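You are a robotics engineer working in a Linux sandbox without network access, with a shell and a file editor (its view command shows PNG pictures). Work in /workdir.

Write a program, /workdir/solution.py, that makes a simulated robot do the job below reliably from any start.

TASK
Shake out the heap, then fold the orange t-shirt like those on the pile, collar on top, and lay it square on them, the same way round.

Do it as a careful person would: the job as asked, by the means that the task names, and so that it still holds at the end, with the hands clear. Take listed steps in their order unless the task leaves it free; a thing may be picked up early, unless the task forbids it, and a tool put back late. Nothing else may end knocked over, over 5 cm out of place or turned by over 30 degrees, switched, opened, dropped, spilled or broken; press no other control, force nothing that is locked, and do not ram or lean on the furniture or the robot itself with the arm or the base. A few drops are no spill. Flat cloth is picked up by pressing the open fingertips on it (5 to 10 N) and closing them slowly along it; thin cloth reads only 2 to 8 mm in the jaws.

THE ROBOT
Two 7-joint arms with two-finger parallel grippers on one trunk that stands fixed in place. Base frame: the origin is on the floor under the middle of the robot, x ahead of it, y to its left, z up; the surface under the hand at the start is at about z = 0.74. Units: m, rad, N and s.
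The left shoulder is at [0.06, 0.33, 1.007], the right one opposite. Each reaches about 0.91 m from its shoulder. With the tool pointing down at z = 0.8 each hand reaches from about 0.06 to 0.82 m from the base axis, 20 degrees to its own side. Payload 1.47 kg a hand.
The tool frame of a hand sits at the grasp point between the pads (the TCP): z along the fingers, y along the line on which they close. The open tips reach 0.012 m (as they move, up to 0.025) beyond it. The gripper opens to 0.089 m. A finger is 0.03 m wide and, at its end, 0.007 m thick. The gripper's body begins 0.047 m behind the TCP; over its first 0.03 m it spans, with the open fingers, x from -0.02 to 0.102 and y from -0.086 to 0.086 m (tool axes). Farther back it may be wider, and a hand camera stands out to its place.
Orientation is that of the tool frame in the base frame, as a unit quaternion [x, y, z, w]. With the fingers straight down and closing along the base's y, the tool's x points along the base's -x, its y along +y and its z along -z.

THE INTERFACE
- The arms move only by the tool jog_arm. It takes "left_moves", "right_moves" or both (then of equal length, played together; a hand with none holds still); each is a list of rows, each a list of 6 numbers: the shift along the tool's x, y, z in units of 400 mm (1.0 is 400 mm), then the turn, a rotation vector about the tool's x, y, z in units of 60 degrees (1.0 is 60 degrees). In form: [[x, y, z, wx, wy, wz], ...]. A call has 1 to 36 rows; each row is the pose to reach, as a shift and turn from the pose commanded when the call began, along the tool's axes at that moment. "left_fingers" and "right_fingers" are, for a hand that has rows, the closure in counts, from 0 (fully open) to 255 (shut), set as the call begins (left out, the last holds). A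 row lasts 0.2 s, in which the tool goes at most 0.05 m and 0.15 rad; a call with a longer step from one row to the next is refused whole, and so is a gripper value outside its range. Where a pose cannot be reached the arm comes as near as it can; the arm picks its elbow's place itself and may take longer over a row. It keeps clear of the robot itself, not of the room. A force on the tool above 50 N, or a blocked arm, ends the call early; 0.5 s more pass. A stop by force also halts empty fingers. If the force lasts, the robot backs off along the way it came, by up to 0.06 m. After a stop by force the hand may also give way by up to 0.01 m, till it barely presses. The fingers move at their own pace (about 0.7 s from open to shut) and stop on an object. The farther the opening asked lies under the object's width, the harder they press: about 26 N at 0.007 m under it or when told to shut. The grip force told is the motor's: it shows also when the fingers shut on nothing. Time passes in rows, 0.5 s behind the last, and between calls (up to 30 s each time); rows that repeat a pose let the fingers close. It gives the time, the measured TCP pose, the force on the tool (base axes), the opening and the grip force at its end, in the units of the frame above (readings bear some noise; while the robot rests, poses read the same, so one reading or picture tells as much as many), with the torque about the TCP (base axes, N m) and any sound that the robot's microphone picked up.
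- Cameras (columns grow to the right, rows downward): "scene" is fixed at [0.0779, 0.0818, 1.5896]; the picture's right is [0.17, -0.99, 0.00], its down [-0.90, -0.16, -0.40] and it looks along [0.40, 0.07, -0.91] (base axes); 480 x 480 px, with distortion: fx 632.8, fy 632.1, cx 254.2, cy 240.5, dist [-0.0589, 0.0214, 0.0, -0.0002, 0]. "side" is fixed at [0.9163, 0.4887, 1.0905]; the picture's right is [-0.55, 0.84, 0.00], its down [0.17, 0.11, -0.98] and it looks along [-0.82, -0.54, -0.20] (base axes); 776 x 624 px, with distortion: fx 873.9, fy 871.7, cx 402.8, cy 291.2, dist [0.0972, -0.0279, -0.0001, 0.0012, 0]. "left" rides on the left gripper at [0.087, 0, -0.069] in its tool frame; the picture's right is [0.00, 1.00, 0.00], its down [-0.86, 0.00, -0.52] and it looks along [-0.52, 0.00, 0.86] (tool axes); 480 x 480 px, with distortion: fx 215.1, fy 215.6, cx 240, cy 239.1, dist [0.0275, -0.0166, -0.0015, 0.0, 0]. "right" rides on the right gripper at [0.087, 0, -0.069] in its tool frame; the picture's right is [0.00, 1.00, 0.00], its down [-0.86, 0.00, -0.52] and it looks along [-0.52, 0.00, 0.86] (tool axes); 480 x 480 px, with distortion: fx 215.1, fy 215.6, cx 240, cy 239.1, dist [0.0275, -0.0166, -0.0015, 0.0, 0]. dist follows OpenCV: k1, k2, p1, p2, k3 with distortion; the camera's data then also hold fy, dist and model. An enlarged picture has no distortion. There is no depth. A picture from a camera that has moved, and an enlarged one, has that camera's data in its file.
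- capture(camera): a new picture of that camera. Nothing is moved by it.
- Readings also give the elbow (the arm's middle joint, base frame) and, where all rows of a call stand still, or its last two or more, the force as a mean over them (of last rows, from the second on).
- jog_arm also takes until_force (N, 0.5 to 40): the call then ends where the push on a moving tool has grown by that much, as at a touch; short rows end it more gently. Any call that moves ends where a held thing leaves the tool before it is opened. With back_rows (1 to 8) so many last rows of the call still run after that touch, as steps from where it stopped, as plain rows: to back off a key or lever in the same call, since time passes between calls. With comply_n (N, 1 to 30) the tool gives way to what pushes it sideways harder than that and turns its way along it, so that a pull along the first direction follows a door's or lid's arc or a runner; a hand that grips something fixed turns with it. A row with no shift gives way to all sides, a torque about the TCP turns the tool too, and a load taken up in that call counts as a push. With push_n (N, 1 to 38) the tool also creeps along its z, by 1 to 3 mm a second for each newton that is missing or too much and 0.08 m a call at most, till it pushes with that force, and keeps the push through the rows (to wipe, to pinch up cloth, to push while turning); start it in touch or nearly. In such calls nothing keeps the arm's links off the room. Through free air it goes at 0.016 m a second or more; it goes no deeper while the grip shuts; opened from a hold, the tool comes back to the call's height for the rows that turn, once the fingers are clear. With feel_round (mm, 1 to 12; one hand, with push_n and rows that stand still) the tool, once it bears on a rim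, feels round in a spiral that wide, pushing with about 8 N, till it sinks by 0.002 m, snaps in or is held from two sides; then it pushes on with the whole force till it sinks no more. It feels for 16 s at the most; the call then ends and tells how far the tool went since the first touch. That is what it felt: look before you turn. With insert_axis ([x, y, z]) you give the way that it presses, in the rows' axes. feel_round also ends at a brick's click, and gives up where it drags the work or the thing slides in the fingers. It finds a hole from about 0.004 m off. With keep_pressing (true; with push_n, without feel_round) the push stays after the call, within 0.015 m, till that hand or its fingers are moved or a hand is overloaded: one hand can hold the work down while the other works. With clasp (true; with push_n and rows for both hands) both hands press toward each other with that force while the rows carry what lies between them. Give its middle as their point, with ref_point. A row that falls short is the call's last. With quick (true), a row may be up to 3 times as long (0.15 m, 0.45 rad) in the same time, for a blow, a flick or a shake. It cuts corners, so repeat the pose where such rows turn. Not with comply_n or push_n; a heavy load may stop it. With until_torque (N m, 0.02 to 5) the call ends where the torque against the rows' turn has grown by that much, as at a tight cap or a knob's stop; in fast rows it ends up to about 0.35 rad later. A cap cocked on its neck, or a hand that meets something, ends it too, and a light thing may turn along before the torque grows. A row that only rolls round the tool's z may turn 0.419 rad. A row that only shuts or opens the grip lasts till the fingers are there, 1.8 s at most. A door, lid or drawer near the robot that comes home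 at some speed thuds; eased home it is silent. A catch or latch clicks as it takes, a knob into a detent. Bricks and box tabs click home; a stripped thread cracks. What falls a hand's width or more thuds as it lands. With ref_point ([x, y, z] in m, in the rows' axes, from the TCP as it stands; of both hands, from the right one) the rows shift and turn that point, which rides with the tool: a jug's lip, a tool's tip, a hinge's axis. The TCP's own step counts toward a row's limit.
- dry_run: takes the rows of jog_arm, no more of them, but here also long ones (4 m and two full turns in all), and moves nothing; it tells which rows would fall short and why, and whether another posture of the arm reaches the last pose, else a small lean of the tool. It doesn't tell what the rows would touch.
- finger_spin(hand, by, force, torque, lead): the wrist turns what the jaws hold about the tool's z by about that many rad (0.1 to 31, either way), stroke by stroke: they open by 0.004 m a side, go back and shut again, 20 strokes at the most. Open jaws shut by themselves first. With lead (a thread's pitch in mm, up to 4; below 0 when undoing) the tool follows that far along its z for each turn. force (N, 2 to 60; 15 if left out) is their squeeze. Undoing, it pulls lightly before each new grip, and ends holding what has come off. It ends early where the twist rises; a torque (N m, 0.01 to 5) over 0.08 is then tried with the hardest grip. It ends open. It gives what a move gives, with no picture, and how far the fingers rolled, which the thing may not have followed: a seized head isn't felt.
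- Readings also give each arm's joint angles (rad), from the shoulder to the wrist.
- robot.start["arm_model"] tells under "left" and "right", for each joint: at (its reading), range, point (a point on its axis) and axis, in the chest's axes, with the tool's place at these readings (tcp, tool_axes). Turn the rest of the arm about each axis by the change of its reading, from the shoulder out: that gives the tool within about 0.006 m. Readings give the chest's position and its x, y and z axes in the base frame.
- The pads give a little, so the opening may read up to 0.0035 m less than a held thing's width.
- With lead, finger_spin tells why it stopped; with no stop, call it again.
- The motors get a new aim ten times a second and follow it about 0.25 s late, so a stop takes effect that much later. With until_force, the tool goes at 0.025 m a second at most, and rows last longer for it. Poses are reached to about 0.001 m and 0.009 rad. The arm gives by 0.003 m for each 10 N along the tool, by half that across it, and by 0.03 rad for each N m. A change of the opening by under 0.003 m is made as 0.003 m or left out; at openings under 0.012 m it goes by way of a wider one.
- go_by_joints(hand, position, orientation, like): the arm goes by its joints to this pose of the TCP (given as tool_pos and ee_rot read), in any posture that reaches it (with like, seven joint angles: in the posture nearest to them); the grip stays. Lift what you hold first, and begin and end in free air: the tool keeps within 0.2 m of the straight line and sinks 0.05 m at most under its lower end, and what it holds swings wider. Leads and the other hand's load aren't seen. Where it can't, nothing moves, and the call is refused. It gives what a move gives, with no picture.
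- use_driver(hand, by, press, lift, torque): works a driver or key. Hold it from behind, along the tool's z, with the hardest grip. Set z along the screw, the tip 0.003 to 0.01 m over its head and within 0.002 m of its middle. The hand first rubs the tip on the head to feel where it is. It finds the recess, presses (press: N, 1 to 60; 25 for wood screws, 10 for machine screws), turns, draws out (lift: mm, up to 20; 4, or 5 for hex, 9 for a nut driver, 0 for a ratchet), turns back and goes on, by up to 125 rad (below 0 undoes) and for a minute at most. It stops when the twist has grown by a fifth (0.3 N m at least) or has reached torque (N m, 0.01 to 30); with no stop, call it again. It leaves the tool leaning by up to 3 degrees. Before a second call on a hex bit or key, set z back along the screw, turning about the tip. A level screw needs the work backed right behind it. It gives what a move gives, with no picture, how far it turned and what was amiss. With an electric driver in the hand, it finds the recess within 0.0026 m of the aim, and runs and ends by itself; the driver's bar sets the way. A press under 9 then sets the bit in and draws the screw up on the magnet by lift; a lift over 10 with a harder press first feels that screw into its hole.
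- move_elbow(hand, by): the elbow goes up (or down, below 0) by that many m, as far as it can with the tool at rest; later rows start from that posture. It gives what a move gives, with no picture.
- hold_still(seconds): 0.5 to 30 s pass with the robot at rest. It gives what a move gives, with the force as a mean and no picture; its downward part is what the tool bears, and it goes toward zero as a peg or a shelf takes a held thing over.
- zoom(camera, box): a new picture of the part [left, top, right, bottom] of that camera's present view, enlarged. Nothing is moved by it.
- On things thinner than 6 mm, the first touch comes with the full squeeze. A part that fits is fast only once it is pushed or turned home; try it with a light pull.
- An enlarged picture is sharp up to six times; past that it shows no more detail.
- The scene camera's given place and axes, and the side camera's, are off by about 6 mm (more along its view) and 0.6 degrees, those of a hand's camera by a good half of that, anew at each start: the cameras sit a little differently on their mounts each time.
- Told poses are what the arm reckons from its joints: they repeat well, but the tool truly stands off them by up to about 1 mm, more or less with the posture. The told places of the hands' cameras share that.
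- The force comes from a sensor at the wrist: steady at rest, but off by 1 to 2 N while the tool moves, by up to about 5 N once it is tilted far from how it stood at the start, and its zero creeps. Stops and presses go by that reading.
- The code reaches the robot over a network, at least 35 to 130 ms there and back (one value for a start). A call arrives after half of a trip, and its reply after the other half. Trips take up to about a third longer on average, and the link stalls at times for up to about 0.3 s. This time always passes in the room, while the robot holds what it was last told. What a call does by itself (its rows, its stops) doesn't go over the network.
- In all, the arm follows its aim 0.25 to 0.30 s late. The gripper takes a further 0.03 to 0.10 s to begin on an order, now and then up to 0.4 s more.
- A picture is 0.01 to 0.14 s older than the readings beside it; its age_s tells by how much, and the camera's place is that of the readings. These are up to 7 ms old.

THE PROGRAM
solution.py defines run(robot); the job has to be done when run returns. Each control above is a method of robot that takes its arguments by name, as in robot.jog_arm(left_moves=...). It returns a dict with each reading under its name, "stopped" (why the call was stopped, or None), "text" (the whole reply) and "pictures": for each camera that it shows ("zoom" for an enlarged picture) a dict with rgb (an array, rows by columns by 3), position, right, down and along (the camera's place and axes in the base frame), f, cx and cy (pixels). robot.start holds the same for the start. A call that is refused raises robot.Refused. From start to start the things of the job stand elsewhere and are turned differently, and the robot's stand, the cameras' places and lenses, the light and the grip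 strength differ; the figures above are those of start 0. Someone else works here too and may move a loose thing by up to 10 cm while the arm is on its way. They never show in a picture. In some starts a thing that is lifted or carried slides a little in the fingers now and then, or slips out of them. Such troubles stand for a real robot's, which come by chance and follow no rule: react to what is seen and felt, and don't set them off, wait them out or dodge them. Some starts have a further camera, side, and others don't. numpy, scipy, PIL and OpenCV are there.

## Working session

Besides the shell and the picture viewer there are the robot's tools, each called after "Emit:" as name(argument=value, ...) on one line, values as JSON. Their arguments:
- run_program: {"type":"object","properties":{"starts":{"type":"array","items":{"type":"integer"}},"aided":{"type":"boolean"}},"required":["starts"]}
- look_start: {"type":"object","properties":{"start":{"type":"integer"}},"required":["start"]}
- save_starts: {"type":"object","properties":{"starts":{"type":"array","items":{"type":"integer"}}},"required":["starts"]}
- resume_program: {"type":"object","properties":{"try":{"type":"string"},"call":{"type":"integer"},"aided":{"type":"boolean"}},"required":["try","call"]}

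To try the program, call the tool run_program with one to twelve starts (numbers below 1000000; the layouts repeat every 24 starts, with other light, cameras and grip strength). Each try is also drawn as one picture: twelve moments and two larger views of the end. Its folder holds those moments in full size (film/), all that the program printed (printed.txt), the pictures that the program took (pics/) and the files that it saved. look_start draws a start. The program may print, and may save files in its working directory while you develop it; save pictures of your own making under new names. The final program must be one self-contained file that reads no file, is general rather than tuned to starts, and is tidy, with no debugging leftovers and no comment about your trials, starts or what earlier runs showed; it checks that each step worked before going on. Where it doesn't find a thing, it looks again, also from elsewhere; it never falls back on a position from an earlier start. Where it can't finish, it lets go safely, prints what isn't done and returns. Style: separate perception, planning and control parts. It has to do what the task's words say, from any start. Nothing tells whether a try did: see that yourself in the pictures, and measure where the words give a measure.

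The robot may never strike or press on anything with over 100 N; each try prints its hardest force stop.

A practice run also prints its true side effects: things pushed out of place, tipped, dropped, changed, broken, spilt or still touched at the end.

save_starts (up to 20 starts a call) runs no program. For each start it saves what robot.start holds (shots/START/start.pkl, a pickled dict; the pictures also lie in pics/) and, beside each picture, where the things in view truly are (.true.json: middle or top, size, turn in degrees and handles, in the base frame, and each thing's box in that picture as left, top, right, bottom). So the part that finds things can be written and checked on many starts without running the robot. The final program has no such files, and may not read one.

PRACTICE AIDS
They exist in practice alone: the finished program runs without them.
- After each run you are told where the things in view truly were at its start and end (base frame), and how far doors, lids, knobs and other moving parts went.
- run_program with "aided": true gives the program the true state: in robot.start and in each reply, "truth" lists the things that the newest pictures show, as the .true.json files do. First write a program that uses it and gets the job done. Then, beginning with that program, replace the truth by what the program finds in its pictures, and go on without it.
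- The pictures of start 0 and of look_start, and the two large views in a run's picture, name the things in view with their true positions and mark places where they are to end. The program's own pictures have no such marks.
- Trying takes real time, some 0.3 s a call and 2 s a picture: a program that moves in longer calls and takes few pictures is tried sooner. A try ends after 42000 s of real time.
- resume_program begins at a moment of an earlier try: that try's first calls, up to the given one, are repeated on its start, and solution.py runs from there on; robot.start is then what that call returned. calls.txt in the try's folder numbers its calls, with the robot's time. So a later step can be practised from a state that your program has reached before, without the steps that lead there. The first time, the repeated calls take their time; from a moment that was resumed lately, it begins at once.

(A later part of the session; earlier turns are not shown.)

```bash
cd /workdir; sed -n 420,800p dev/main.py
```

```text
    return p + [0, 0, 0, 0, *way * lean]


def upright_posture(hand, p):
    """Joint angles near those that reach the pose with the elbow straight above the arm."""
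    upper, fore = 0.2977, 0.3512
    w = wrist(hand, p)
    far = min(norm(w), upper + fore - 1e-4)
    bend = math.pi - math.acos((upper ** 2 + fore ** 2 - far ** 2) / (2 * upper * fore))
    rise = math.asin(w[2] / norm(w)) + math.acos((upper ** 2 + far ** 2 - fore ** 2) / (2 * upper * far))
    return [-SIDE[hand] * heading(w), 1.394 - rise, 0, bend + 0.4, 0, 1.2, SIDE[hand] * (p[3] - heading(w))]


def touch_pose(xy, yaw, hand):
    return reaching(hand, pose(xy, 0, yaw), level=True)


def view_pose(xy, height, yaw=0.0):
    """Puts the hand's camera about that high above the place."""
    return pose(xy - unit(yaw) * (0.03 + 0.145 * height), height - 0.09, yaw, 0.28 * unit(yaw))


def parked(hand, xy):
    """Out of the other hand's way while that is over the place."""
    return pose([max(0.42, xy[0] - 0.15), xy[1] + SIDE[hand] * 0.42], 0.3, 0, 0.1 * X)


def ready_poses(grips, first):
    """Above and beside the grips. A hand that has to wait for the first one keeps well away."""
    return {hand: shifted(p, SIDE[hand] * 0.3 * Y - 0.12 * X if first == OTHER[hand] else SIDE[hand] * 0.09 * Y, 0.2)
            for hand, p in grips.items()}


def both(make, *waypoints):
    return {hand: [make(hand, *point) for point in waypoints] for hand in HANDS}


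# ---------------------------------------------------------------- planning: the shirt

class Site(NamedTuple):
    """Where on the free part of the table the shirt is worked."""
    sideways: np.ndarray    # the hem's middle after the first shake
    flat: np.ndarray        # the hem's middle after the second
    far: float              # the x at which the hands turn back to lay it there
    strip: float            # the y of the middle line once the sides are folded


def plan_site(table, pile):
    board = pile.corners(BOARD_RIM)[:, 1].max()
    sideways = [max(table.near + 0.185, 0.54), min(max(-0.02, board + 0.33), table.left - 0.055)]
    flat = [max(table.near + 0.035, 0.30), min(max(0.0, board + 0.25), table.left - 0.185)]
    far = min(flat[0] + 0.46, SHOULDER["left"][0] + math.sqrt(0.85 ** 2 - (0.19 + abs(flat[1])) ** 2))
    return Site(np.array(sideways), np.array(flat), far, min(table.left - 0.11, max(board + 0.14, 0.0)))


def end_grips(ends):
    """Pinches along the edges at two corners. The right hand's camera faces the robot."""
    ends = sorted(ends, key=lambda end: -end[0] @ (0.4 * X + Y))
    grips = {}
    for hand, (corner, edge), facing, inset in zip(HANDS, ends, (-0.5, 2.6), (0.018, 0.005)):
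        place = corner + 0.022 * unit(edge) - inset * perp(unit(edge))
        grips[hand] = touch_pose(place, facing + wrap(2 * (edge + math.pi / 2 - facing)) / 2, hand)
    return grips


def too_far(hand, grip):
    """A hand whose camera faces the robot can't pinch leaning."""
    return not in_reach(hand, grip) or math.cos(grip[3]) < 0 and norm(grip[4:]) > 0.2


def lone_grip(place):
    """The nearer hand and its pinch at the place."""
    hand = min(HANDS, key=lambda hand: span(hand, place))
    return hand, touch_pose(place, heading(place - SHOULDER[hand][:2]), hand)


def hung_by_ends(hand, middle, height, turned, half):
    """The hands side by side at turned 0; at 1 the right is far, and the left near and rolled aside."""
    place = middle + SIDE[hand] * half * unit(math.pi / 2 * (1 + turned))
    lean = 0.3 * X * (1 - turned) - (hand == "left") * 0.5 * Y * turned
    return pose(place, height, 0.2 if hand == "left" else 2.5 - 0.4 * turned, lean)


def sideways_lay(site, middle, half):
    """Turns the hanging shirt by a quarter and lays it to the right, which leaves its hem bare on the left."""
    start = site.sideways + 0.03 * Y
    turning = [(middle + (start - middle) * k, 0.40 - 0.05 * k, k, half - 0.018 * k) for k in np.linspace(0.2, 1, 5)]
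    return both(hung_by_ends, *turning, (start, 0.33, 1, half - 0.02), (start - 0.23 * Y, 0.10, 1, half - 0.02),
                (start - 0.26 * Y, 0.04, 1, half - 0.03))


def hem_grips(hem):
    """Pinches at the hem's corners. A hand that reaches far turns so that it can lean, and bears on its near edge."""
    grips = {}
    for hand in HANDS:
        place = hem.at(0.026, SIDE[hand] * (hem.width / 2 - 0.022))
        yaw = hem.angle + math.pi / 2
        if span(hand, place) > 0.72:
            yaw += np.clip(heading(place - SHOULDER[hand][:2]) - yaw, -0.5, 0.5)
        lean = touch_pose(place, yaw, hand)[4:]
        grips[hand] = touch_pose(place + 0.018 * lean / max(norm(lean), 0.15), yaw, hand)
    return grips


def hung_by_hem(hem, grips):
    """Makes the poses of the hands on the hem as it turns from how it lay (0) to square (1)."""
    def make(hand, middle, height, turned, half):
        angle = hem.angle * (1 - turned)
        aside = (hand == "right") * 0.5 * Y * abs(math.sin(angle))
        lean = X * turned * np.interp(height, (0.05, 0.27), (0, 0.5)) + aside
        return pose(middle + SIDE[hand] * half * perp(unit(angle)), height, grips[hand][3] + angle - hem.angle, lean)
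    return make


def flat_lay(site, make, half):
    """Quick rows that swing the shirt out and draw it back along the table, which smooths it."""
    end, y = site.flat
    out = [(site.far - SWING * part, 0.48) for part in (2 / 3, 1 / 3, 0)]
    back = zip(site.far + (end - site.far) * np.array([0, 0.08, 0.22, 0.38, 0.54, 0.69, 0.82, 0.93, 0.99, 1]),
               (0.42, 0.35, 0.28, 0.22, 0.165, 0.12, 0.082, 0.053, 0.03, 0.012))
    return both(make, *((np.array([x, y]), height, 1, half) for x, height in (*out, *back)))


def line_grips(near, far):
    """Pinches at the two ends of a fold line, and the hand that takes the near one."""
    def shared(first):
        return {first: touch_pose(near, heading(far - near), first),
                OTHER[first]: touch_pose(far, heading(far - near), OTHER[first])}
    first = "left" if far[1] > 0 else "right"
    grips = shared(first)
    if norm(grips[OTHER[first]][4:]) > 0.5 or not all(in_reach(hand, grips[hand]) for hand in HANDS):
        first = OTHER[first]
    return shared(first), first


def tuck_path(grips, first, out, end):
    """Lifts the fold line in over the shirt till the flap hangs free, and lays it back on the flap."""
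    along = unit(grips[first][3])

    def make(hand, inward, height):
        place = grips[hand][:2] - out * inward + along * (-0.002 if hand == first else 0.002)
        return pose(place, height, grips[hand][3], grips[hand][4:] - (hand == first) * SIDE[hand] * 0.5 * perp(along))
    return both(make, (0.02, 0.06), (0.08, 0.13), (0.15, 0.155), (0.12, 0.105), (0.07, 0.05), (0.035, 0.032), (end, 0.018))


def tuck_release(hand, grip, first, out, end):
    """The pose in which a hand lets go of the fold, and its way out over the fold's edge."""
    lean = 0.45 if hand == first or out @ Y * SIDE[hand] > 0 else 0.0
    p = pose(grip[:2] - out * (end - 0.002), 0.008 + 0.012 * lean, grip[3], grip[4:] - out * lean)
    away = shifted(grip, SIDE[hand] * 0.05 * Y, 0.1) if hand == first else shifted(grip, SIDE[hand] * 0.38 * Y - 0.12 * X, 0.2)
    return p, [shifted(p, 0.035 * out, 0.008), shifted(p, 0.035 * out, 0.05), away]


def across(box, hand, along, height, pitch=0.0):
    """One of two hands side by side across the box, their cameras outward and their fingertips inward."""
    side = SIDE[hand]
    lean = pitch * unit(box.angle) - side * HALF_TILT * perp(unit(box.angle))
    return pose(box.at(along, side * HALF_SPAN), height, box.angle + side * (math.pi - pitch * HALF_TILT) / 2, lean)


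def pile_lay(pile, top):
    """Draws the doubled shirt onto the pile from the collar's end, the hands pitched as their reach asks."""
    def make(hand, along, height):
        for pitch in np.arange(0.22, 1.0, 0.05):
            if all(norm(wrist(h, across(pile, h, along, top + height, pitch))) < 0.625 for h in HANDS):
                break
        return across(pile, hand, along, top + height, pitch)
    end = pile.length / 2
    return both(make, (end, 0.25), (end + 0.012, 0.215), (0.05, 0.15), (0.044 - end, 0.04), (0.017 - end, 0.022))


def nudge_path(pile, top, place):
    """Poses above, beside and inside cloth that juts out at the place. It springs back, so they go a little too far."""
    side = math.copysign(1, place[1])
    lean = -0.15 * side * perp(unit(pile.angle))

    def make(along, out):
        p = pose(pile.at(along, side * (out + 0.015)), top + 0.003, pile.angle + side * math.pi / 2, lean)
        return reaching("right", p, level=True)
    along, clear = 0.72 * place[0], abs(place[1]) + 0.018
    while not in_reach("right", make(along, clear)) and along > 0:
        along -= 0.005
    return shifted(make(along, clear), up=0.1), make(along, clear), make(along, pile.width / 2 - 0.01)


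# ---------------------------------------------------------------- planning: the pile

def awkwardness(pile, top):
    """How far the left arm has to pitch, overreach and twist to lay a shirt on the pile."""
    far = across(pile, "left", pile.length / 2 + 0.012, top + 0.215, 0.6)
    near = across(pile, "left", -pile.length / 2, top)
    twist = near[3] - heading(near[:2] - SHOULDER["left"][:2])
    return 6 * max(0.0, norm(wrist("left", far)) - 0.625) + max(0.0, twist - 2.95)


def push_offset(pile, goal):
    """Where along the board's side a push from the pile to the goal bears, and how aslant it is."""
    swing = goal.angle - pile.angle
    forward, sideways = Box(pile.centre, pile.angle + swing / 2).local(goal.centre)
    slant = forward / max(abs(sideways), 0.01)
    return 0.15 ** 2 * swing / math.copysign(max(abs(sideways), 0.01), sideways) - (pile.width / 2 + BOARD_RIM) * slant, slant


def pile_aside(pile, table):
    """A place for the pile that leaves room for the shirt and from which it can be pushed back; else its own."""
    excess = pile.corners(BOARD_RIM)[:, 1].max() - min(table.left - 0.37, -0.19)
    goal = pile._replace(centre=pile.centre - (excess + 0.04) * Y)
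    return goal if excess > 0 and in_reach("right", reaching("right", push_path(goal, pile)(0, 0.02), level=True)) else pile


def pile_stand(pile, home, top, strip, table):
    """The place for the pile, clear of the strip and one push from here and from home, that suits both hands best."""
    best, least = pile, awkwardness(pile, top)
    limit = strip.corners()[:, 1].min() - 0.015
    for distance, way, swing in itertools.product(np.arange(0.05, 0.4, 0.015), np.arange(-0.6, 0.81, 0.1),
                                                  np.arange(-0.3, 0.31, 0.075)):
        goal = pile._replace(centre=pile.centre + distance * perp(unit(way)), angle=pile.angle + swing)
        offset, slant = push_offset(pile, goal)
        slant = max(abs(slant), abs(push_offset(goal, home)[1]))
        board = goal.corners(BOARD_RIM)
        if abs(offset) < 0.07 and slant < 0.4 and board[:, 1].max() < limit and board[:, 0].min() > table.near:
            cost = awkwardness(goal, top) + 0.02 + 0.3 * distance + 0.15 * abs(swing) + 0.1 * slant
            if cost < least:
                best, least = goal, cost
    return best


def push_path(pile, goal):
    """Makes the poses of two open fingers that push the board's side, on the line of the push."""
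    forward, sideways = pile.local(goal.centre)
    swing = np.clip(goal.angle - pile.angle, -4 * abs(sideways), 4 * abs(sideways))
    goal = Box(pile.at(np.clip(forward, -0.6 * abs(sideways), 0.6 * abs(sideways)), sideways), pile.angle + swing)
    side = math.copysign(1, sideways)
    half = pile.width / 2 + BOARD_RIM
    offset = np.clip(push_offset(pile, goal)[0], -0.06, 0.06)

    def make(part, clear=0.0, height=0.0):
        box = Box(pile.centre + (goal.centre - pile.centre) * part, pile.angle + swing * part)
        lean = -0.3 * perp(unit(box.angle)) * (side < 0)
        place = box.at(offset, -side * (half + 0.015 + clear))
        return pose(place, height - 0.008, box.angle - side * math.pi / 2, lean)
    while not in_reach("right", make(0, 0.02)) and offset > -0.06:
        offset -= 0.005
    return make


# ---------------------------------------------------------------- control

class Arms:
    """Moves the hands by fingertip poses, and pinches."""

    def __init__(self, robot):
        self.robot, self.reply = robot, robot.start
        self.at = {hand: self.measured(hand) for hand in HANDS}
        self.holding = set()
        self.trail = []         # the calls since the cloth was last left alone
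        self.camera_error = np.zeros(2)
        self.casts = {}

    def force(self, hand):
        return np.array(self.reply[hand + "_force"])

    def gap(self, hand):
        return self.reply[hand + "_finger_gap"]

    def joints(self, hand):
        return self.reply[hand + "_joint angles"]

    def measured(self, hand):
        """The hand's pose, its yaw counted in the turn that the wrist stands in."""
        axes = Rotation.from_quat(self.reply[hand + "_ee_rot"]).as_matrix()
        fingers = axes[:, 2]
        tip = np.array(self.reply[hand + "_tool_pos"]) + TIP * fingers
        lean = fingers[:2] / max(norm(fingers[:2]), 1e-9) * math.acos(min(1.0, -fingers[2]))
        yaw = heading(turn([-lean[1], lean[0], 0]) @ axes[:, 0])
        rough = heading(tip - SHOULDER[hand]) + SIDE[hand] * self.joints(hand)[6]
        return np.array([*tip, rough + wrap(yaw - rough), *lean])

    def rows(self, hand, path):
        origin, back = tcp(self.at[hand]), tool_axes(self.at[hand]).T
        shifts = [back @ (tcp(p) - origin) / 0.4 for p in path]
        turns = [Rotation.from_matrix(back @ tool_axes(p)).as_rotvec() / (math.pi / 3) for p in path]
        return np.hstack([shifts, turns]).tolist()

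    def play(self, paths, opening=None, **options):
        """Runs paths of equal length, one pose a row."""
        for start in range(0, len(next(iter(paths.values()))), 36):
            part = {hand: path[start:start + 36] for hand, path in paths.items()}
            call = {hand + "_moves": self.rows(hand, path) for hand, path in part.items()}
            if opening is not None:
                call.update({hand + "_fingers": round(255 * (1 - opening / OPEN)) for hand in part})
            self.reply = self.robot.jog_arm(**call, **options)
            stopped, missed = self.reply["stopped"], self.take_stock(part, opening == 0)
            if any(self.gap(hand) < 0.0013 or "left the tool" in (stopped or "") for hand in self.holding):
                raise Trouble("a hand has no cloth in it")
            if missed:
                raise Trouble("an arm could not reach")
            if stopped and "until_force" not in options:
                raise Trouble("an arm was stopped: " + stopped)
            if stopped:
                return

    def take_stock(self, paths, pinched):
        """Notes where a call has left the hands. Returns whether one fell far short."""
        stopped, short = self.reply["stopped"], "out of reach" in self.reply["text"]
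        paths = {hand: np.array([self.at[hand], *path]) for hand, path in paths.items()}
        errors = {hand: self.measured(hand) - path for hand, path in paths.items()}
        done = sum(np.linalg.norm(error[:, :3], axis=1) for error in errors.values()).argmin() + 1 if stopped else None
        self.trail.append(({hand: path[:done] for hand, path in paths.items()}, pinched))
        for hand, path in paths.items():
            off = norm(errors[hand][-1, :3]) > 0.008 and norm(self.force(hand)) < 4
            self.at[hand] = self.measured(hand) if stopped or short or off else path[-1]
        return short and any(norm(error[-1, :3]) > 0.05 or norm(error[-1, 4:]) > 0.4 for error in errors.values())

    def move(self, goals, opening=None, step=0.047, level=False, **options):
        """Takes the hands together through their poses, leaning them where the reach asks for it."""
        goals = {hand: np.atleast_2d(goal) for hand, goal in goals.items()}

        def rows_between(a, b):
            shift = max(norm(tcp(a[hand]) - tcp(b[hand])) for hand in goals)
            swing = max(Rotation.from_matrix(tool_axes(a[hand]).T @ tool_axes(b[hand])).magnitude() for hand in goals)
            return max(shift / step, swing / 0.14)

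        def split(a, b):
            half = {hand: (a[hand] + b[hand]) / 2 for hand in goals}
            return [b] if rows_between(a, b) < 1.05 else split(a, half) + split(half, b)

        rows = [{hand: self.at[hand] for hand in goals}]
        last = rows[0]
        for k in range(max(map(len, goals.values()))):
            goal = {hand: path[min(k, len(path) - 1)] for hand, path in goals.items()}
            count = max(1, math.ceil(rows_between(last, goal)))
            for part in np.arange(1, count + 1) / count:
                rows += split(rows[-1], {hand: reaching(hand, last[hand] + (goal[hand] - last[hand]) * part, level)
                                         for hand in goals})
            last = goal
        self.play({hand: [row[hand] for row in rows[1:]] for hand in goals}, opening, **options)

    def release(self, hands, opening):
        self.holding -= set(hands)
        self.play({hand: [self.at[hand]] for hand in hands}, opening)
        self.trail = []

    def back_out(self):
        """Retraces the trail, so that the cloth is laid back and let go where it was pinched."""
        self.holding = set()
        for paths, pinched in self.trail[::-1]:
            with suppress(Trouble, self.robot.Refused):
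                self.move({hand: path[::-1] for hand, path in paths.items()}, 0.05 if pinched else None)
        with suppress(Trouble, self.robot.Refused):
            self.release(HANDS, 0.05)

    def right_elbows(self, hands):
        """Brings an elbow that has drifted sideways back above its arm, where it can't meet the other."""
        for hand in hands:
            if abs(self.joints(hand)[2]) > 0.6:
                p = self.at[hand]
                try:
                    self.reply = self.robot.go_by_joints(
                        hand=hand, position=tcp(p).tolist(), like=upright_posture(hand, p),
                        orientation=Rotation.from_matrix(tool_axes(p)).as_quat().tolist())
                except self.robot.Refused:
                    continue
                self.at[hand] = self.measured(hand)

    def pinch(self, grips, opening, above=0.07, thickness=0.0):
        """Presses the open fingertips on the cloth and shuts them along it."""
        def raised(p, height):
            return shifted(p, up=height + thickness + 0.013 * abs(tool_axes(p)[2, 0]) + (0.04 - opening) / 10)
        self.move({hand: reaching(hand, raised(p, above)) for hand, p in grips.items()}, opening)
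        self.right_elbows(grips)
        free = {hand: self.force(hand)[2] for hand in grips}
        self.move({hand: [raised(p, 0.014), raised(p, 0.0)] for hand, p in grips.items()})
        for _ in range(4):
            press = {hand: self.force(hand)[2] - free[hand] for hand in grips}
            wrong = [hand for hand in grips if not 2.8 < press[hand] < 12]
            if not wrong:
                break
            self.move({hand: shifted(self.at[hand], up=(press[hand] - 6) * 0.0004) for hand in wrong})
        self.holding |= set(grips)
        self.play({hand: [self.at[hand]] * 2 for hand in grips}, 0.0)
```

```bash
cd /workdir; sed -n 800,1145p dev/main.py
```

```text
        self.play({hand: [self.at[hand]] * 2 for hand in grips}, 0.0)

    def pinch_in_line(self, grips, first, opening):
        """Pinches two places one behind the other: the near hand goes first and rolls out of the way."""
        self.pinch({first: grips[first]}, opening)
        self.move({first: pose(grips[first], 0.012, grips[first][3], grips[first][4:] - SIDE[first] * 0.5 * Y)})
        self.pinch({OTHER[first]: grips[OTHER[first]]}, opening)

    def flick(self, paths):
        self.play({hand: [reaching(hand, p) for p in path] for hand, path in paths.items()}, quick=True)

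    def shake(self, tension, give):
        """Draws the cloth taut between the hands and shakes it. Returns half the way between them."""
        if (self.force("right") - self.force("left"))[1] / 2 < 0.6 * tension:
            self.move({hand: shifted(self.at[hand], SIDE[hand] * give * Y) for hand in HANDS}, until_force=tension)
        self.flick({hand: [shifted(self.at[hand], up=up) for up in (0.06, -0.03, 0.06, -0.03, 0.0)] for hand in HANDS})
        return (self.at["left"][1] - self.at["right"][1]) / 2

    def feel_height(self, place):
        """How high above the table the right hand's fingertips meet something at the place."""
        above = reaching("right", pose(place, 0.13, heading(place - SHOULDER["right"][:2])), level=True)
        self.move({"left": parked("left", place), "right": above}, 0.04)
        self.move({"right": shifted(above, up=-0.125)}, level=True, until_force=4)
        return self.at["right"][2] - TABLE_Z

    def picture(self, hand, box=(0, 0, 480, 480)):
        """A camera's first picture has to be a whole one: it tells the colour cast."""
        picture = self.robot.zoom(camera=hand, box=list(box))["pictures"]["zoom"]
        return balanced(picture, self.casts.setdefault(hand, colour_cast(picture)))

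    def look_from(self, goals):
        """Lifts the hands clear of the cloth and takes them to their poses."""
        self.move({hand: [shifted(self.at[hand], up=max(0.0, TABLE_Z + 0.13 - self.at[hand][2])), goal]
                   for hand, goal in goals.items()})
        self.right_elbows(HANDS)
        self.trail = []

    def look(self, place, yaw=0.0):
        """A picture from above the place, with the other hand out of the way."""
        hand = "left" if place[1] > 0.22 else "right"
        self.look_from({hand: view_pose(place, VIEW_HEIGHT, yaw), OTHER[hand]: parked(OTHER[hand], place)})
        picture = self.picture(hand, (90, 0, 390, 300))
        return {**picture, "position": picture["position"] - np.append(self.camera_error, 0) * (hand == "right")}


# ---------------------------------------------------------------- the job

class Stage(enum.IntEnum):
    """What the last step should have made of the shirt."""
    HEAP = 0
    HEM_LEFT = 1
    FLAT = 2
    ONE_SIDE = 3
    STRIP = 4
    ON_PILE = 5
    UNTIDY = 6
    DONE = 7


LEFT_TO_DO = {
    Stage.HEAP: "the shirt is not shaken out, folded or laid on the pile",
    Stage.HEM_LEFT: "the shirt is not spread flat, folded or laid on the pile",
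    Stage.FLAT: "the shirt is not folded or laid on the pile",
    Stage.ONE_SIDE: "the shirt is only partly folded, and not on the pile",
    Stage.STRIP: "the shirt is only partly folded, and not on the pile",
    Stage.ON_PILE: "the shirt lies on the pile, but is not squared up",
    Stage.UNTIDY: "the shirt lies on the pile, but not neatly",
}


class Job:
    """Looks at the shirt before each step, and goes back to shaking it out where a step has not worked."""

    def __init__(self, robot):
        self.arms = Arms(robot)
        self.stage = Stage.HEAP
        self.table = self.site = None
        self.pile = self.top = self.print_area = None
        self.home = None            # where the pile stood, once it has been pushed
        self.place = self.shirt = None      # where the shirt should be, and how it was last seen
        self.held = []              # where the corners that it was last shaken by were put down
        self.hem_shakes = self.nudges = 0

    # looking

    def scan(self):
        """Finds the table, and returns the middles of the shirt and the pile, looking from several places."""
        for x, left, right in ((0.53, 0.25, -0.33), (0.66, 0.1, -0.5), (0.45, 0.45, -0.1)):
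            self.arms.look_from({hand: view_pose(np.array([x, y]), 0.54) for hand, y in zip(HANDS, (left, right))})
            view = overview({hand: self.arms.picture(hand) for hand in HANDS})
            table = self.table or find_table(view)
            blobs = [blob for blob in view.blobs(table) if table.bears(blob.centre)][:2]
            if len(blobs) >= (2 if self.stage < Stage.ON_PILE else 1):
                self.table = table
                blobs.sort(key=squareness if self.pile is None else lambda blob: -norm(blob.centre - self.pile.centre))
                return blobs[0].centre, blobs[-1].centre
        raise Trouble("the shirt and the pile are not both to be seen on the table")

    def cloth_on_pile(self, place, height, yaw=0.0):
        """The cloth at the place, seen at that height above the table; looks again if it lies elsewhere."""
        for _ in range(3):
            blobs = top_view(self.arms.look(place, yaw), place, height).blobs(self.table)
            blob = min(blobs, key=lambda blob: norm(blob.centre - place), default=None)
            if blob and norm(blob.centre - place) < 0.06:
                return blob
            place = blob.centre if blob and norm(blob.centre - place) < 0.16 else self.scan()[1]
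        raise Trouble("the pile is not to be seen")

    def survey(self):
        """Finds the shirt and measures the pile. Two views of the pile tell the camera's error."""
        self.arms.release(HANDS, OPEN)
        self.place, place = self.scan()
        self.top = self.arms.feel_height(place)
        if self.top < 0.02:
            raise Trouble("the pile is not where it was seen")
        turned, blob = (self.cloth_on_pile(place, self.top - 0.008, yaw) for yaw in (-math.pi / 2, 0.0))
        error = camera_error(blob.centre, turned.centre)
        self.arms.camera_error = error * (norm(error) < 0.015)
        pile = folded_box(blob)
        self.pile, self.print_area = pile._replace(centre=pile.centre - self.arms.camera_error), blob.printed

    def see_pile(self, expected):
        height = self.top + (0.015 if self.stage >= Stage.ON_PILE else -0.008)
        seen = squared_box(self.cloth_on_pile(expected.centre, height), expected.angle)
        self.pile = self.pile._replace(centre=seen.centre, angle=seen.angle)

    def see_shirt(self):
        for _ in range(3):
            view = top_view(self.arms.look(self.place), self.place)
            view.hide(self.pile.corners(), self.top, 0.014)
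            blobs = view.blobs(self.table, faint=True)
            if blobs and norm(blobs[0].centre - self.place) < 0.09:
                self.shirt = blobs[0]
                return self.shirt
            self.place = blobs[0].centre if blobs else self.scan()[0]
        raise Trouble("the shirt is not to be seen")

    def check_unmoved(self):
        """Makes sure, from where the hands are, that no cloth lies where there was none."""
        view = top_view(self.arms.picture("right"), self.shirt.centre, cell=0.002)
        view.hide(self.shirt.outline, 0.06 if self.stage < Stage.FLAT else 0.025, 0.018)
        view.hide(self.pile.corners(), self.top, 0.022)
        if view.orange_area(self.table) > 0.001:
            self.see_pile(self.pile)
            raise Trouble("something has been moved")

    # the pile

    def slide_pile(self, goal):
        """Pushes the board sideways to the goal."""
        for pushes in range(3):
            if abs(self.pile.local(goal.centre)[1]) < (0.025 if pushes else 0.015):
                break
            self.home = self.home or self.pile
            make = push_path(self.pile, goal)
            self.arms.move({"right": [make(0, 0.02, 0.2), make(0, 0.02)]}, OPEN, level=True)
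            self.arms.move({"right": [make(part) for part in np.linspace(0, 1, 5)]}, step=0.025, level=True)
            self.arms.move({"right": [make(1, 0.02), make(1, 0.02, 0.14)]}, level=True)
            self.see_pile(goal)

    def make_room(self):
        """Sets the pile aside if it is in the way, and plans where to work."""
        if pile_aside(self.pile, self.table) is not self.pile:
            self.see_pile(self.pile)
            self.slide_pile(pile_aside(self.home or self.pile, self.table))
        self.site = plan_site(self.table, self.pile)

    def pile_is_home(self):
        return self.home is None or norm(self.pile.centre - self.home.centre) < 0.045 and \
            abs(self.pile.angle - self.home.angle) < 0.45

    def put_pile_back(self):
        if self.home:
            self.slide_pile(self.home)

    # the shirt

    def take(self, grips, opening, first=None, **options):
        self.arms.move(ready_poses(grips, first))
        self.check_unmoved()
        if first:
            self.arms.pinch_in_line(grips, first, opening)
        else:
            self.arms.pinch(grips, opening, **options)

    def carry(self, place, goal, height, level=0.0):
        """Draws the shirt by one place on it to the goal, carried at that height."""
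        arms = self.arms
        hand, grip = lone_grip(place)
        arms.move({hand: shifted(grip, up=0.2), OTHER[hand]: parked(OTHER[hand], goal)})
        arms.pinch({hand: grip}, 0.04, thickness=level)
        over = goal - SIDE[hand] * 0.6 * height * Y
        arms.move({hand: [shifted(grip, up=height), pose(over, height, grip[3]), pose(goal, 0.015, grip[3])]})
        arms.release([hand], 0.05)
        self.place = goal

    def shake_by_ends(self, ends):
        arms, site = self.arms, self.site
        grips = end_grips(ends)
        middle = np.array([site.sideways[0] - 0.04, site.flat[1]])
        for hand, grip in grips.items():
            if too_far(hand, grip):
                return self.carry(grip[:2], middle + 0.1 * (grip[:2] - middle) / norm(grip[:2] - middle), 0.02)
        apart = grips["left"][:2] - grips["right"][:2]
        self.take(grips, 0.04, "right" if apart[1] < 0.01 and apart[0] > 0.25 else None, above=0.13)
        half = max(0.12, norm(apart) / 2 - 0.015)
        arms.move({hand: [shifted(arms.at[hand], up=0.08), hung_by_ends(hand, middle, 0.40, 0, half)] for hand in HANDS})
        arms.move(sideways_lay(site, middle, arms.shake(4, max(0.01, 0.24 - half))))
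        arms.release(HANDS, 0.06)
        self.stage, self.place = Stage.HEM_LEFT, site.sideways - 0.13 * Y
        self.held, self.hem_shakes = [arms.at[hand][:2] for hand in HANDS], 0
        arms.move({"left": [shifted(arms.at["left"], 0.03 * Y, 0.07), shifted(arms.at["left"], 0.25 * Y, 0.17)],
                   "right": [shifted(arms.at["right"], up=0.07), shifted(arms.at["right"], -0.1 * (X + Y), 0.2)]})

    def shake_by_hem(self, hem):
        arms = self.arms
        grips = hem_grips(hem)
        self.take(grips, 0.032, "right" if hem.angle < -0.8 else None)
        make, half = hung_by_hem(hem, grips), hem.width / 2 - 0.024
        start, middle = hem.at(0.12, 0), np.array([self.site.far - SWING, self.site.flat[1]])
        arms.move(both(make, *((start + (middle - start) * k, 0.18 + 0.3 * k, k, half) for k in np.linspace(0, 1, 5))))
        arms.flick(flat_lay(self.site, make, arms.shake(1.5, 0.035)))
        arms.release(HANDS, 0.042)
        self.stage, self.place = Stage.FLAT, self.site.flat + 0.2 * X
        self.held, self.hem_shakes = [arms.at[hand][:2] for hand in HANDS], self.hem_shakes + 1

    def fold_under(self, line, side, end):
        """Folds one side under along the line; the fold ends that far inside of where the line was."""
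        arms = self.arms
        out = side * perp(unit(line.angle))
        grips, first = line_grips(line.at(0.032 - line.length / 2, 0), line.at(line.length / 2 - 0.063, 0))
        self.take(grips, 0.04, first)
        arms.move(tuck_path(grips, first, out, end))
        self.stage = Stage.ONE_SIDE if side > 0 else Stage.STRIP
        self.place = line.centre - out * (end + 0.09)
        for hand in (OTHER[first], first):
            lowered, away = tuck_release(hand, grips[hand], first, out, end)
            arms.move({hand: lowered})
            arms.release([hand], 0.02)
            arms.move({hand: away})

    def fold_left(self, body, width):
        """The fold is drawn out to smooth it, and as far as the pile needs the room."""
        drag = max(self.site.strip - body.centre[1] - 0.028, min(FIRST_DRAG, self.table.left - body.centre[1] - 0.13))
        self.fold_under(body._replace(centre=body.at(0, width / 2 - 0.0035)), 1, -drag)

    def fold_right(self, left_half, width):
        """The line shares the first fold's error between width and symmetry. A drag would undo that fold."""
        self.fold_under(left_half._replace(centre=left_half.at(0, -0.75 * width)), -1, 0.008)

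    def lay_on_pile(self, strip):
        arms = self.arms
        self.see_pile(self.pile)
        self.slide_pile(pile_stand(self.pile, self.home or self.pile, self.top, strip, self.table))
        self.take({hand: reaching(hand, across(strip, hand, -0.006, 0.0), level=True) for hand in HANDS},
                  HALF_OPEN, thickness=0.002)
        path = pile_lay(self.pile, self.top)
        arms.move({hand: [shifted(arms.at[hand], up=0.3), path[hand][0]] for hand in HANDS})
        arms.move(path)
        arms.release(HANDS, 0.025)
        self.stage, self.nudges = Stage.ON_PILE, 0
        back = -0.035 * unit(self.pile.angle)
        arms.move({hand: [shifted(arms.at[hand], back, 0.015), shifted(arms.at[hand], back + SIDE[hand] * 0.03 * Y, 0.1)]
                   for hand in HANDS})

    def square_up(self):
        """Pushes in what juts out over the pile's sides. Once there is nothing to push, judges how the shirt lies."""
        blob = self.cloth_on_pile(self.pile.centre, self.top + 0.015)
        seen = squared_box(blob, self.pile.angle)
        if norm(seen.centre - self.pile.centre) > 0.03:
            self.pile = self.pile._replace(centre=seen.centre, angle=seen.angle)
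        places = jutting(blob, self.pile) if self.nudges < MOST_NUDGES else []
        if not places:
            self.stage = Stage.DONE if lies_neatly(blob, self.pile) else Stage.UNTIDY
        self.nudges += 1
        for place in places:
            above, beside, inside = nudge_path(self.pile, self.top, place)
            self.arms.move({"right": [above, beside]}, 0.025, level=True)
            self.arms.move({"right": inside}, step=0.01, level=True)
            self.arms.move({"right": [beside, above]}, level=True)

    def take_off_pile(self):
        """Takes an untidy shirt back to the table by a shoulder."""
        self.make_room()
        self.carry(self.pile.at(self.pile.length / 2 - 0.015, 0.3 * self.pile.width),
                   self.site.flat + 0.15 * X - 0.1 * Y, 0.42, self.top + 0.003)
        self.stage, self.held = Stage.HEAP, []

    def step(self):
        """Does the next thing that the shirt, as it is seen to lie, calls for."""
        if self.pile is None:
            self.survey()
        if self.stage == Stage.ON_PILE:
            return self.square_up()
        if self.stage == Stage.UNTIDY:
            return self.take_off_pile()
        blob, width = self.see_shirt(), self.pile.width - NARROWER
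        strip = self.stage == Stage.STRIP and folded_strip(blob, width)
        if strip:
            return self.lay_on_pile(strip)
        left_half = self.stage == Stage.ONE_SIDE and first_fold(blob, width)
        if left_half:
            return self.fold_right(left_half, width)
        self.make_room()
        body = self.stage >= Stage.FLAT and flat_shirt(blob)
        face_up, worn_out = blob.printed >= min(0.0005, 0.3 * self.print_area), self.hem_shakes >= 3
        in_place = body and norm(body.at(-body.length / 2, 0) - self.site.flat) < 0.08
        if in_place and face_up and body.length > (1.7 if worn_out else 1.77) * self.pile.length:
            return self.fold_left(body, width)
        if body and (worn_out or not face_up):
            return self.shake_by_ends(cuffs(blob, body))
        hem = self.stage > Stage.HEAP and not worn_out and find_hem(blob, Y if self.stage == Stage.HEM_LEFT else -X)
        if hem:
            return self.shake_by_hem(hem)
        return self.shake_by_ends(loose_ends(blob, self.table, self.held))

    def tried(self, action):
        """Runs the action; if it goes wrong, lets go safely."""
        try:
            action()
            return True
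        except (Trouble, self.arms.robot.Refused) as why:
            print("A step did not work:", why)
            self.arms.back_out()
            return False

    def do(self):
        """Returns what is not done."""
        failures = 0
        for steps_left in range(MOST_STEPS, 0, -1):
            too_late = self.stage == Stage.UNTIDY and steps_left < MOST_STEPS / 2
            if self.stage == Stage.DONE or too_late or failures == MOST_FAILURES:
                break
            failures = 0 if self.tried(self.step) else failures + 1
        if not self.tried(self.put_pile_back):
            self.tried(lambda: (self.see_pile(self.pile), self.put_pile_back()))
        undone = [LEFT_TO_DO[self.stage]] if self.stage in LEFT_TO_DO else []
        return undone + ["the pile is not back in its place"] * (not self.pile_is_home())


def run(robot):
    undone = Job(robot).do()
    print("Not done: " + "; ".join(undone) if undone else "The shirt lies folded on the pile.")
```

```bash
cd /workdir; ls runs | tail -40; ls runs/030_start120004 runs/030_start120004/pics | head -60; cat dev/db.py | head -60; ls dev
```

```text
026_start96021
026_start96022
027_start96006
028_start96006
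029_start120000
029_start120001
029_start120002
029_start120003
029_start120006
029_start120008
029_start120010
029_start120011
029_start120013
029_start120019
029_start120021
029_start120022
030_start120004
030_start120005
030_start120007
030_start120009
030_start120012
030_start120014
030_start120015
030_start120016
030_start120017
030_start120018
030_start120020
030_start120023
037_start200006
037_start200008
037_start200014
037_start200062
037_start200063
037_start200064
037_start200076
037_start200086
037_start200097
037_start200111
037_start200115
037_start200117
runs/030_start120004:
calls.txt
film
film.png
pics
printed.txt
solution.py

runs/030_start120004/pics:
000_left.json
000_left.png
000_right.json
000_right.png
000_scene.json
000_scene.png
000_side.json
000_side.png
004_zoom.json
004_zoom.png
005_zoom.json
005_zoom.png
012_zoom.json
012_zoom.png
016_zoom.json
016_zoom.png
020_zoom.json
020_zoom.png
023_zoom.json
023_zoom.png
039_zoom.json
039_zoom.png
041_zoom.json
041_zoom.png
066_zoom.json
066_zoom.png
068_zoom.json
068_zoom.png
092_zoom.json
092_zoom.png
094_zoom.json
094_zoom.png
115_zoom.json
115_zoom.png
118_zoom.json
118_zoom.png
124_zoom.json
124_zoom.png
126_zoom.json
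126_zoom.png
138_zoom.json
138_zoom.png
144_zoom.json
144_zoom.png
149_zoom.json
149_zoom.png
"""cache of all stored close pictures, balanced"""
from tb2 import *
def closes():
    for d,n,ps in sets():
        if ps[0]['f']>280 or ps[1]['f']>280: continue
        cast=[colour_cast(p) for p in ps[:2]]; t=find_table(overview({h:balanced(p,c) for h,p,c in zip(HANDS,ps,cast)}))
        for k,p in enumerate(ps):
            if p['f']<280: continue
            c=p['position'][:2]; q=balanced(p,cast[0 if c[1]>.21 else 1]); q['rgb']=q['rgb'].round().astype('u1')
            yield d[14:],n,k,q,tuple(t)
if __name__=='__main__': pickle.dump(list(closes()),open('/tmp/db.pkl','wb'))
__pycache__
air.py
base.py
c2.py
c3.py
chain.py
chain2.py
cmp.py
cmp2.py
cmp3.py
col.py
col2.py
ctl.py
db.py
e1.py
e2.py
e3.py
e4.py
e5.py
e6.py
e7.py
ed.py
fake.py
fake2.py
fin.py
geo.py
hz.py
judge.py
lay.py
lg.sh
main.py
main_020.py
main_021.py
main_022.py
main_023.py
main_025.py
main_026.py
main_029.py
main_tmp.py
mont.py
nud.py
ov.py
p1.py
pk.py
pw.py
r10.py
r11.py
r12.py
sheet.py
sq.py
st.sh
sun.py
sv.py
t1.py
t10.py
t2.py
t3.py
t4.py
t5.py
t6.py
t7.py
t8.py
t9.py
tb.py
tb2.py
tb3.py
truth023.py
truth024.py
truth025.py
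truth026.py
truth029.py
truth030.py
wrap.py
x16.py
x17.py
x19.py
x20.py
x21.py
x22.py
x27.py
x27v.py
```

```bash
cd /workdir/dev; cat tb2.py | head -50; cat fake2.py | head -120
```

```text
"""find_table on every stored overview, as taken and under made-up casts"""
import sys,glob,pickle
sys.path.insert(0,'/workdir/dev')
from judge import *
def sets():
    for d in sorted(glob.glob('/workdir/runs/0*_start*')):
        n=int(d.split('start')[1].split('_')[0])
        if 'resum' in d or d.split('/')[-1][:3] in ('027','028'): continue
        z=sorted(glob.glob(d+'/pics/*_zoom.png'))
        if z and int(d.split('/')[-1][:3])>=29: yield d,n,[load(f) for f in z]
        elif glob.glob(d+'/v01.pkl'):
            ps=[pickle.load(open(f,'rb')) for f in sorted(glob.glob(d+'/v*.pkl'))]
            yield d,n,[p[0] if isinstance(p,tuple) else p for p in ps]
def tint(p,g): return {**p,'rgb':np.clip(p['rgb']*np.array(g),0,255).astype('u1')}
if __name__=='__main__':
    worst=[];cnt=0
    for d,n,ps in sets():
        L=LAY[n%24]
        if ps[0]['f']>280 or ps[1]['f']>280: continue
        cnt+=1
        for g in ((1,1,1),(1.1,1,.92),(.92,1,1.1),(1.05,.95,1.05),(.95,1.05,.95),(.6,.6,.6),(1.3,1.3,1.3)):
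            q=[tint(p,g) for p in ps[:2]]; v=overview({h:balanced(p,colour_cast(p)) for h,p in zip(HANDS,q)}); t=find_table(v)
            bs=[b for b in v.blobs(t) if t.bears(b.centre)]; e=max(abs(t.near-L['near']),abs(t.left-L['left']))
            ok=len(bs)>=2 and norm(min(bs[:2],key=squareness).centre-L['c'])<.04
            if e>.02 or not ok or len(bs)>2: print(d[14:],g,np.round(t,3),L['near'],L['left'],[(I(b.centre),round(squareness(b),2)) for b in bs])
            worst.append(e)
    print(cnt,np.percentile(worst,[50,90,99,100]))
"""kinematic stand-in with a drawn world: catches python errors and over-long rows in main.py"""
import sys,os,pickle,glob,math,numpy as np,cv2,inspect
sys.path.insert(0,'/workdir/dev'); from fake import Fake; from lay import LAY
sys.path.insert(0,'/workdir'); import solution as S
def shirt(hem,ang,w=.305,l=.43,left=True,right=True,cut=(None,None)):
    B=S.Box(np.array(hem),ang); a=cut[0] or w/2; b=cut[1] or w/2
    P=[(0,a)]+([(l-.17,a),(l-.19,a+.04),(l-.11,a+.08)] if left else [])+[(l-.03,a),(l,.05),(l,-.05),(l-.03,-b)]+([(l-.11,-b-.08),(l-.19,-b-.04),(l-.17,-b)] if right else [])+[(0,-b)]
    return np.array([B.at(*p) for p in P])
def pile(c,a):
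    B=S.Box(np.array(c),a); return np.array([B.at(*p) for p in ((-.11,.09),(.085,.09),(.11,.03),(.11,-.03),(.085,-.09),(-.11,-.09))])
class F(Fake):
    def __init__(s,n):
        super().__init__(n); L=LAY[n%24]; s.pile=(L['pile'],L['pyaw']); s.cloth=None; s.carried=False
    def jog_arm(s,**k):
        r=super().jog_arm(**k); r['stopped']=None
        fs=[x.function for x in inspect.stack()]
        if 'carry' in fs: s.carried=True
        if 'feel_height' in fs and 'until_force' in k: s.st['right_tool_pos'][2]+=.048; r=dict(s.st,stopped='force')
        if 'shake' in fs and 'until_force' in k and 'shake_by_ends' in fs:
            s.st['left_tool_pos'][1]-=.045; s.st['right_tool_pos'][1]+=.045; r=dict(s.st,stopped='force')
        return r
    def zoom(s,camera,box):
        st={f.function:f.frame.f_locals for f in inspect.stack()}
        if 'scan' in st: return super().zoom(camera,box)
        job=st['do']['self']; L=LAY[s.n%24]; G=S.Stage
        if 'slide_pile' in st: g=st['slide_pile']['goal']; s.pile=(g.centre,g.angle)
        if job.stage in (G.ONE_SIDE,G.STRIP):
            y=job.site.strip; s.cloth=shirt((job.site.flat[0],y),0,left=False,right=job.stage==G.ONE_SIDE,cut=(.084,None if job.stage==G.ONE_SIDE else .084))
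        elif job.stage==G.FLAT: s.cloth=shirt(job.site.flat,0.02)
        elif job.stage==G.HEM_LEFT: s.cloth=shirt(job.site.sideways,-1.55,l=.32,left=False,right=False)
        elif job.stage==G.HEAP:
            a,b=np.array(L['s2']),np.array(L['s3']); B=S.Box((a+b)/2,S.heading(a-b))
            if s.carried: B=B._replace(centre=np.array([.58,.18]))
            s.cloth=np.array([B.at(*p) for p in ((.105,0),(.07,.05),(0,.08),(-.07,.06),(-.105,0),(-.06,-.05),(0,-.08),(.07,-.05))])
        else: s.cloth=np.zeros((3,2))+5
        from scipy.spatial.transform import Rotation as R
        M=R.from_quat(s.st[camera+'_ee_rot']).as_matrix(); pos=s.st[camera+'_tool_pos']+M@[.087,0,-.069]
        k=480/(box[2]-box[0]); p=dict(position=pos,right=M@[0,1,0],down=M@[-.857,0,-.515],along=M@[-.515,0,.857],f=215*k,cx=(240-box[0])*k,cy=(240-box[1])*k)
        im=np.zeros((480,480,3),'u1')+np.array([110,120,135],'u1')
        for P,z in ((s.cloth,.745),(pile(*s.pile),.785)):
            d=np.c_[P,np.full(len(P),z)]-pos; dz=d@p['along']
            if dz.min()>0.02: cv2.fillPoly(im,[np.c_[d@p['right']/dz*p['f']+p['cx'],d@p['down']/dz*p['f']+p['cy']].round().astype('i4')],(200,95,70))
        p['rgb']=im; return dict(s.st,pictures={'zoom':p})
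    def capture(s,camera): return dict(s.st,pictures={camera:s.start['pictures']['scene']})
def measured(self,hand,orig=S.Arms.measured):
    p=orig(self,hand)
    if hasattr(self,'want'): p[3]=self.want.get(hand,p[3])+S.wrap(p[3]-self.want.get(hand,p[3]))
    return p
if __name__=='__main__':
    os.makedirs('/tmp/f',exist_ok=True); os.chdir('/tmp/f')
    import importlib
    for n in sys.argv[1:]:
        importlib.reload(S); open('log.txt','w'); f=F(int(n)); S.run(f); L=open('log.txt').read()
        print(n,round(f.st['t']),L[L.find('TROUBLE'):][-400:] if 'TROUBLE' in L else 'ok',[l for l in L.splitlines() if l.startswith(('PRINT','UNDONE'))][:3])
```

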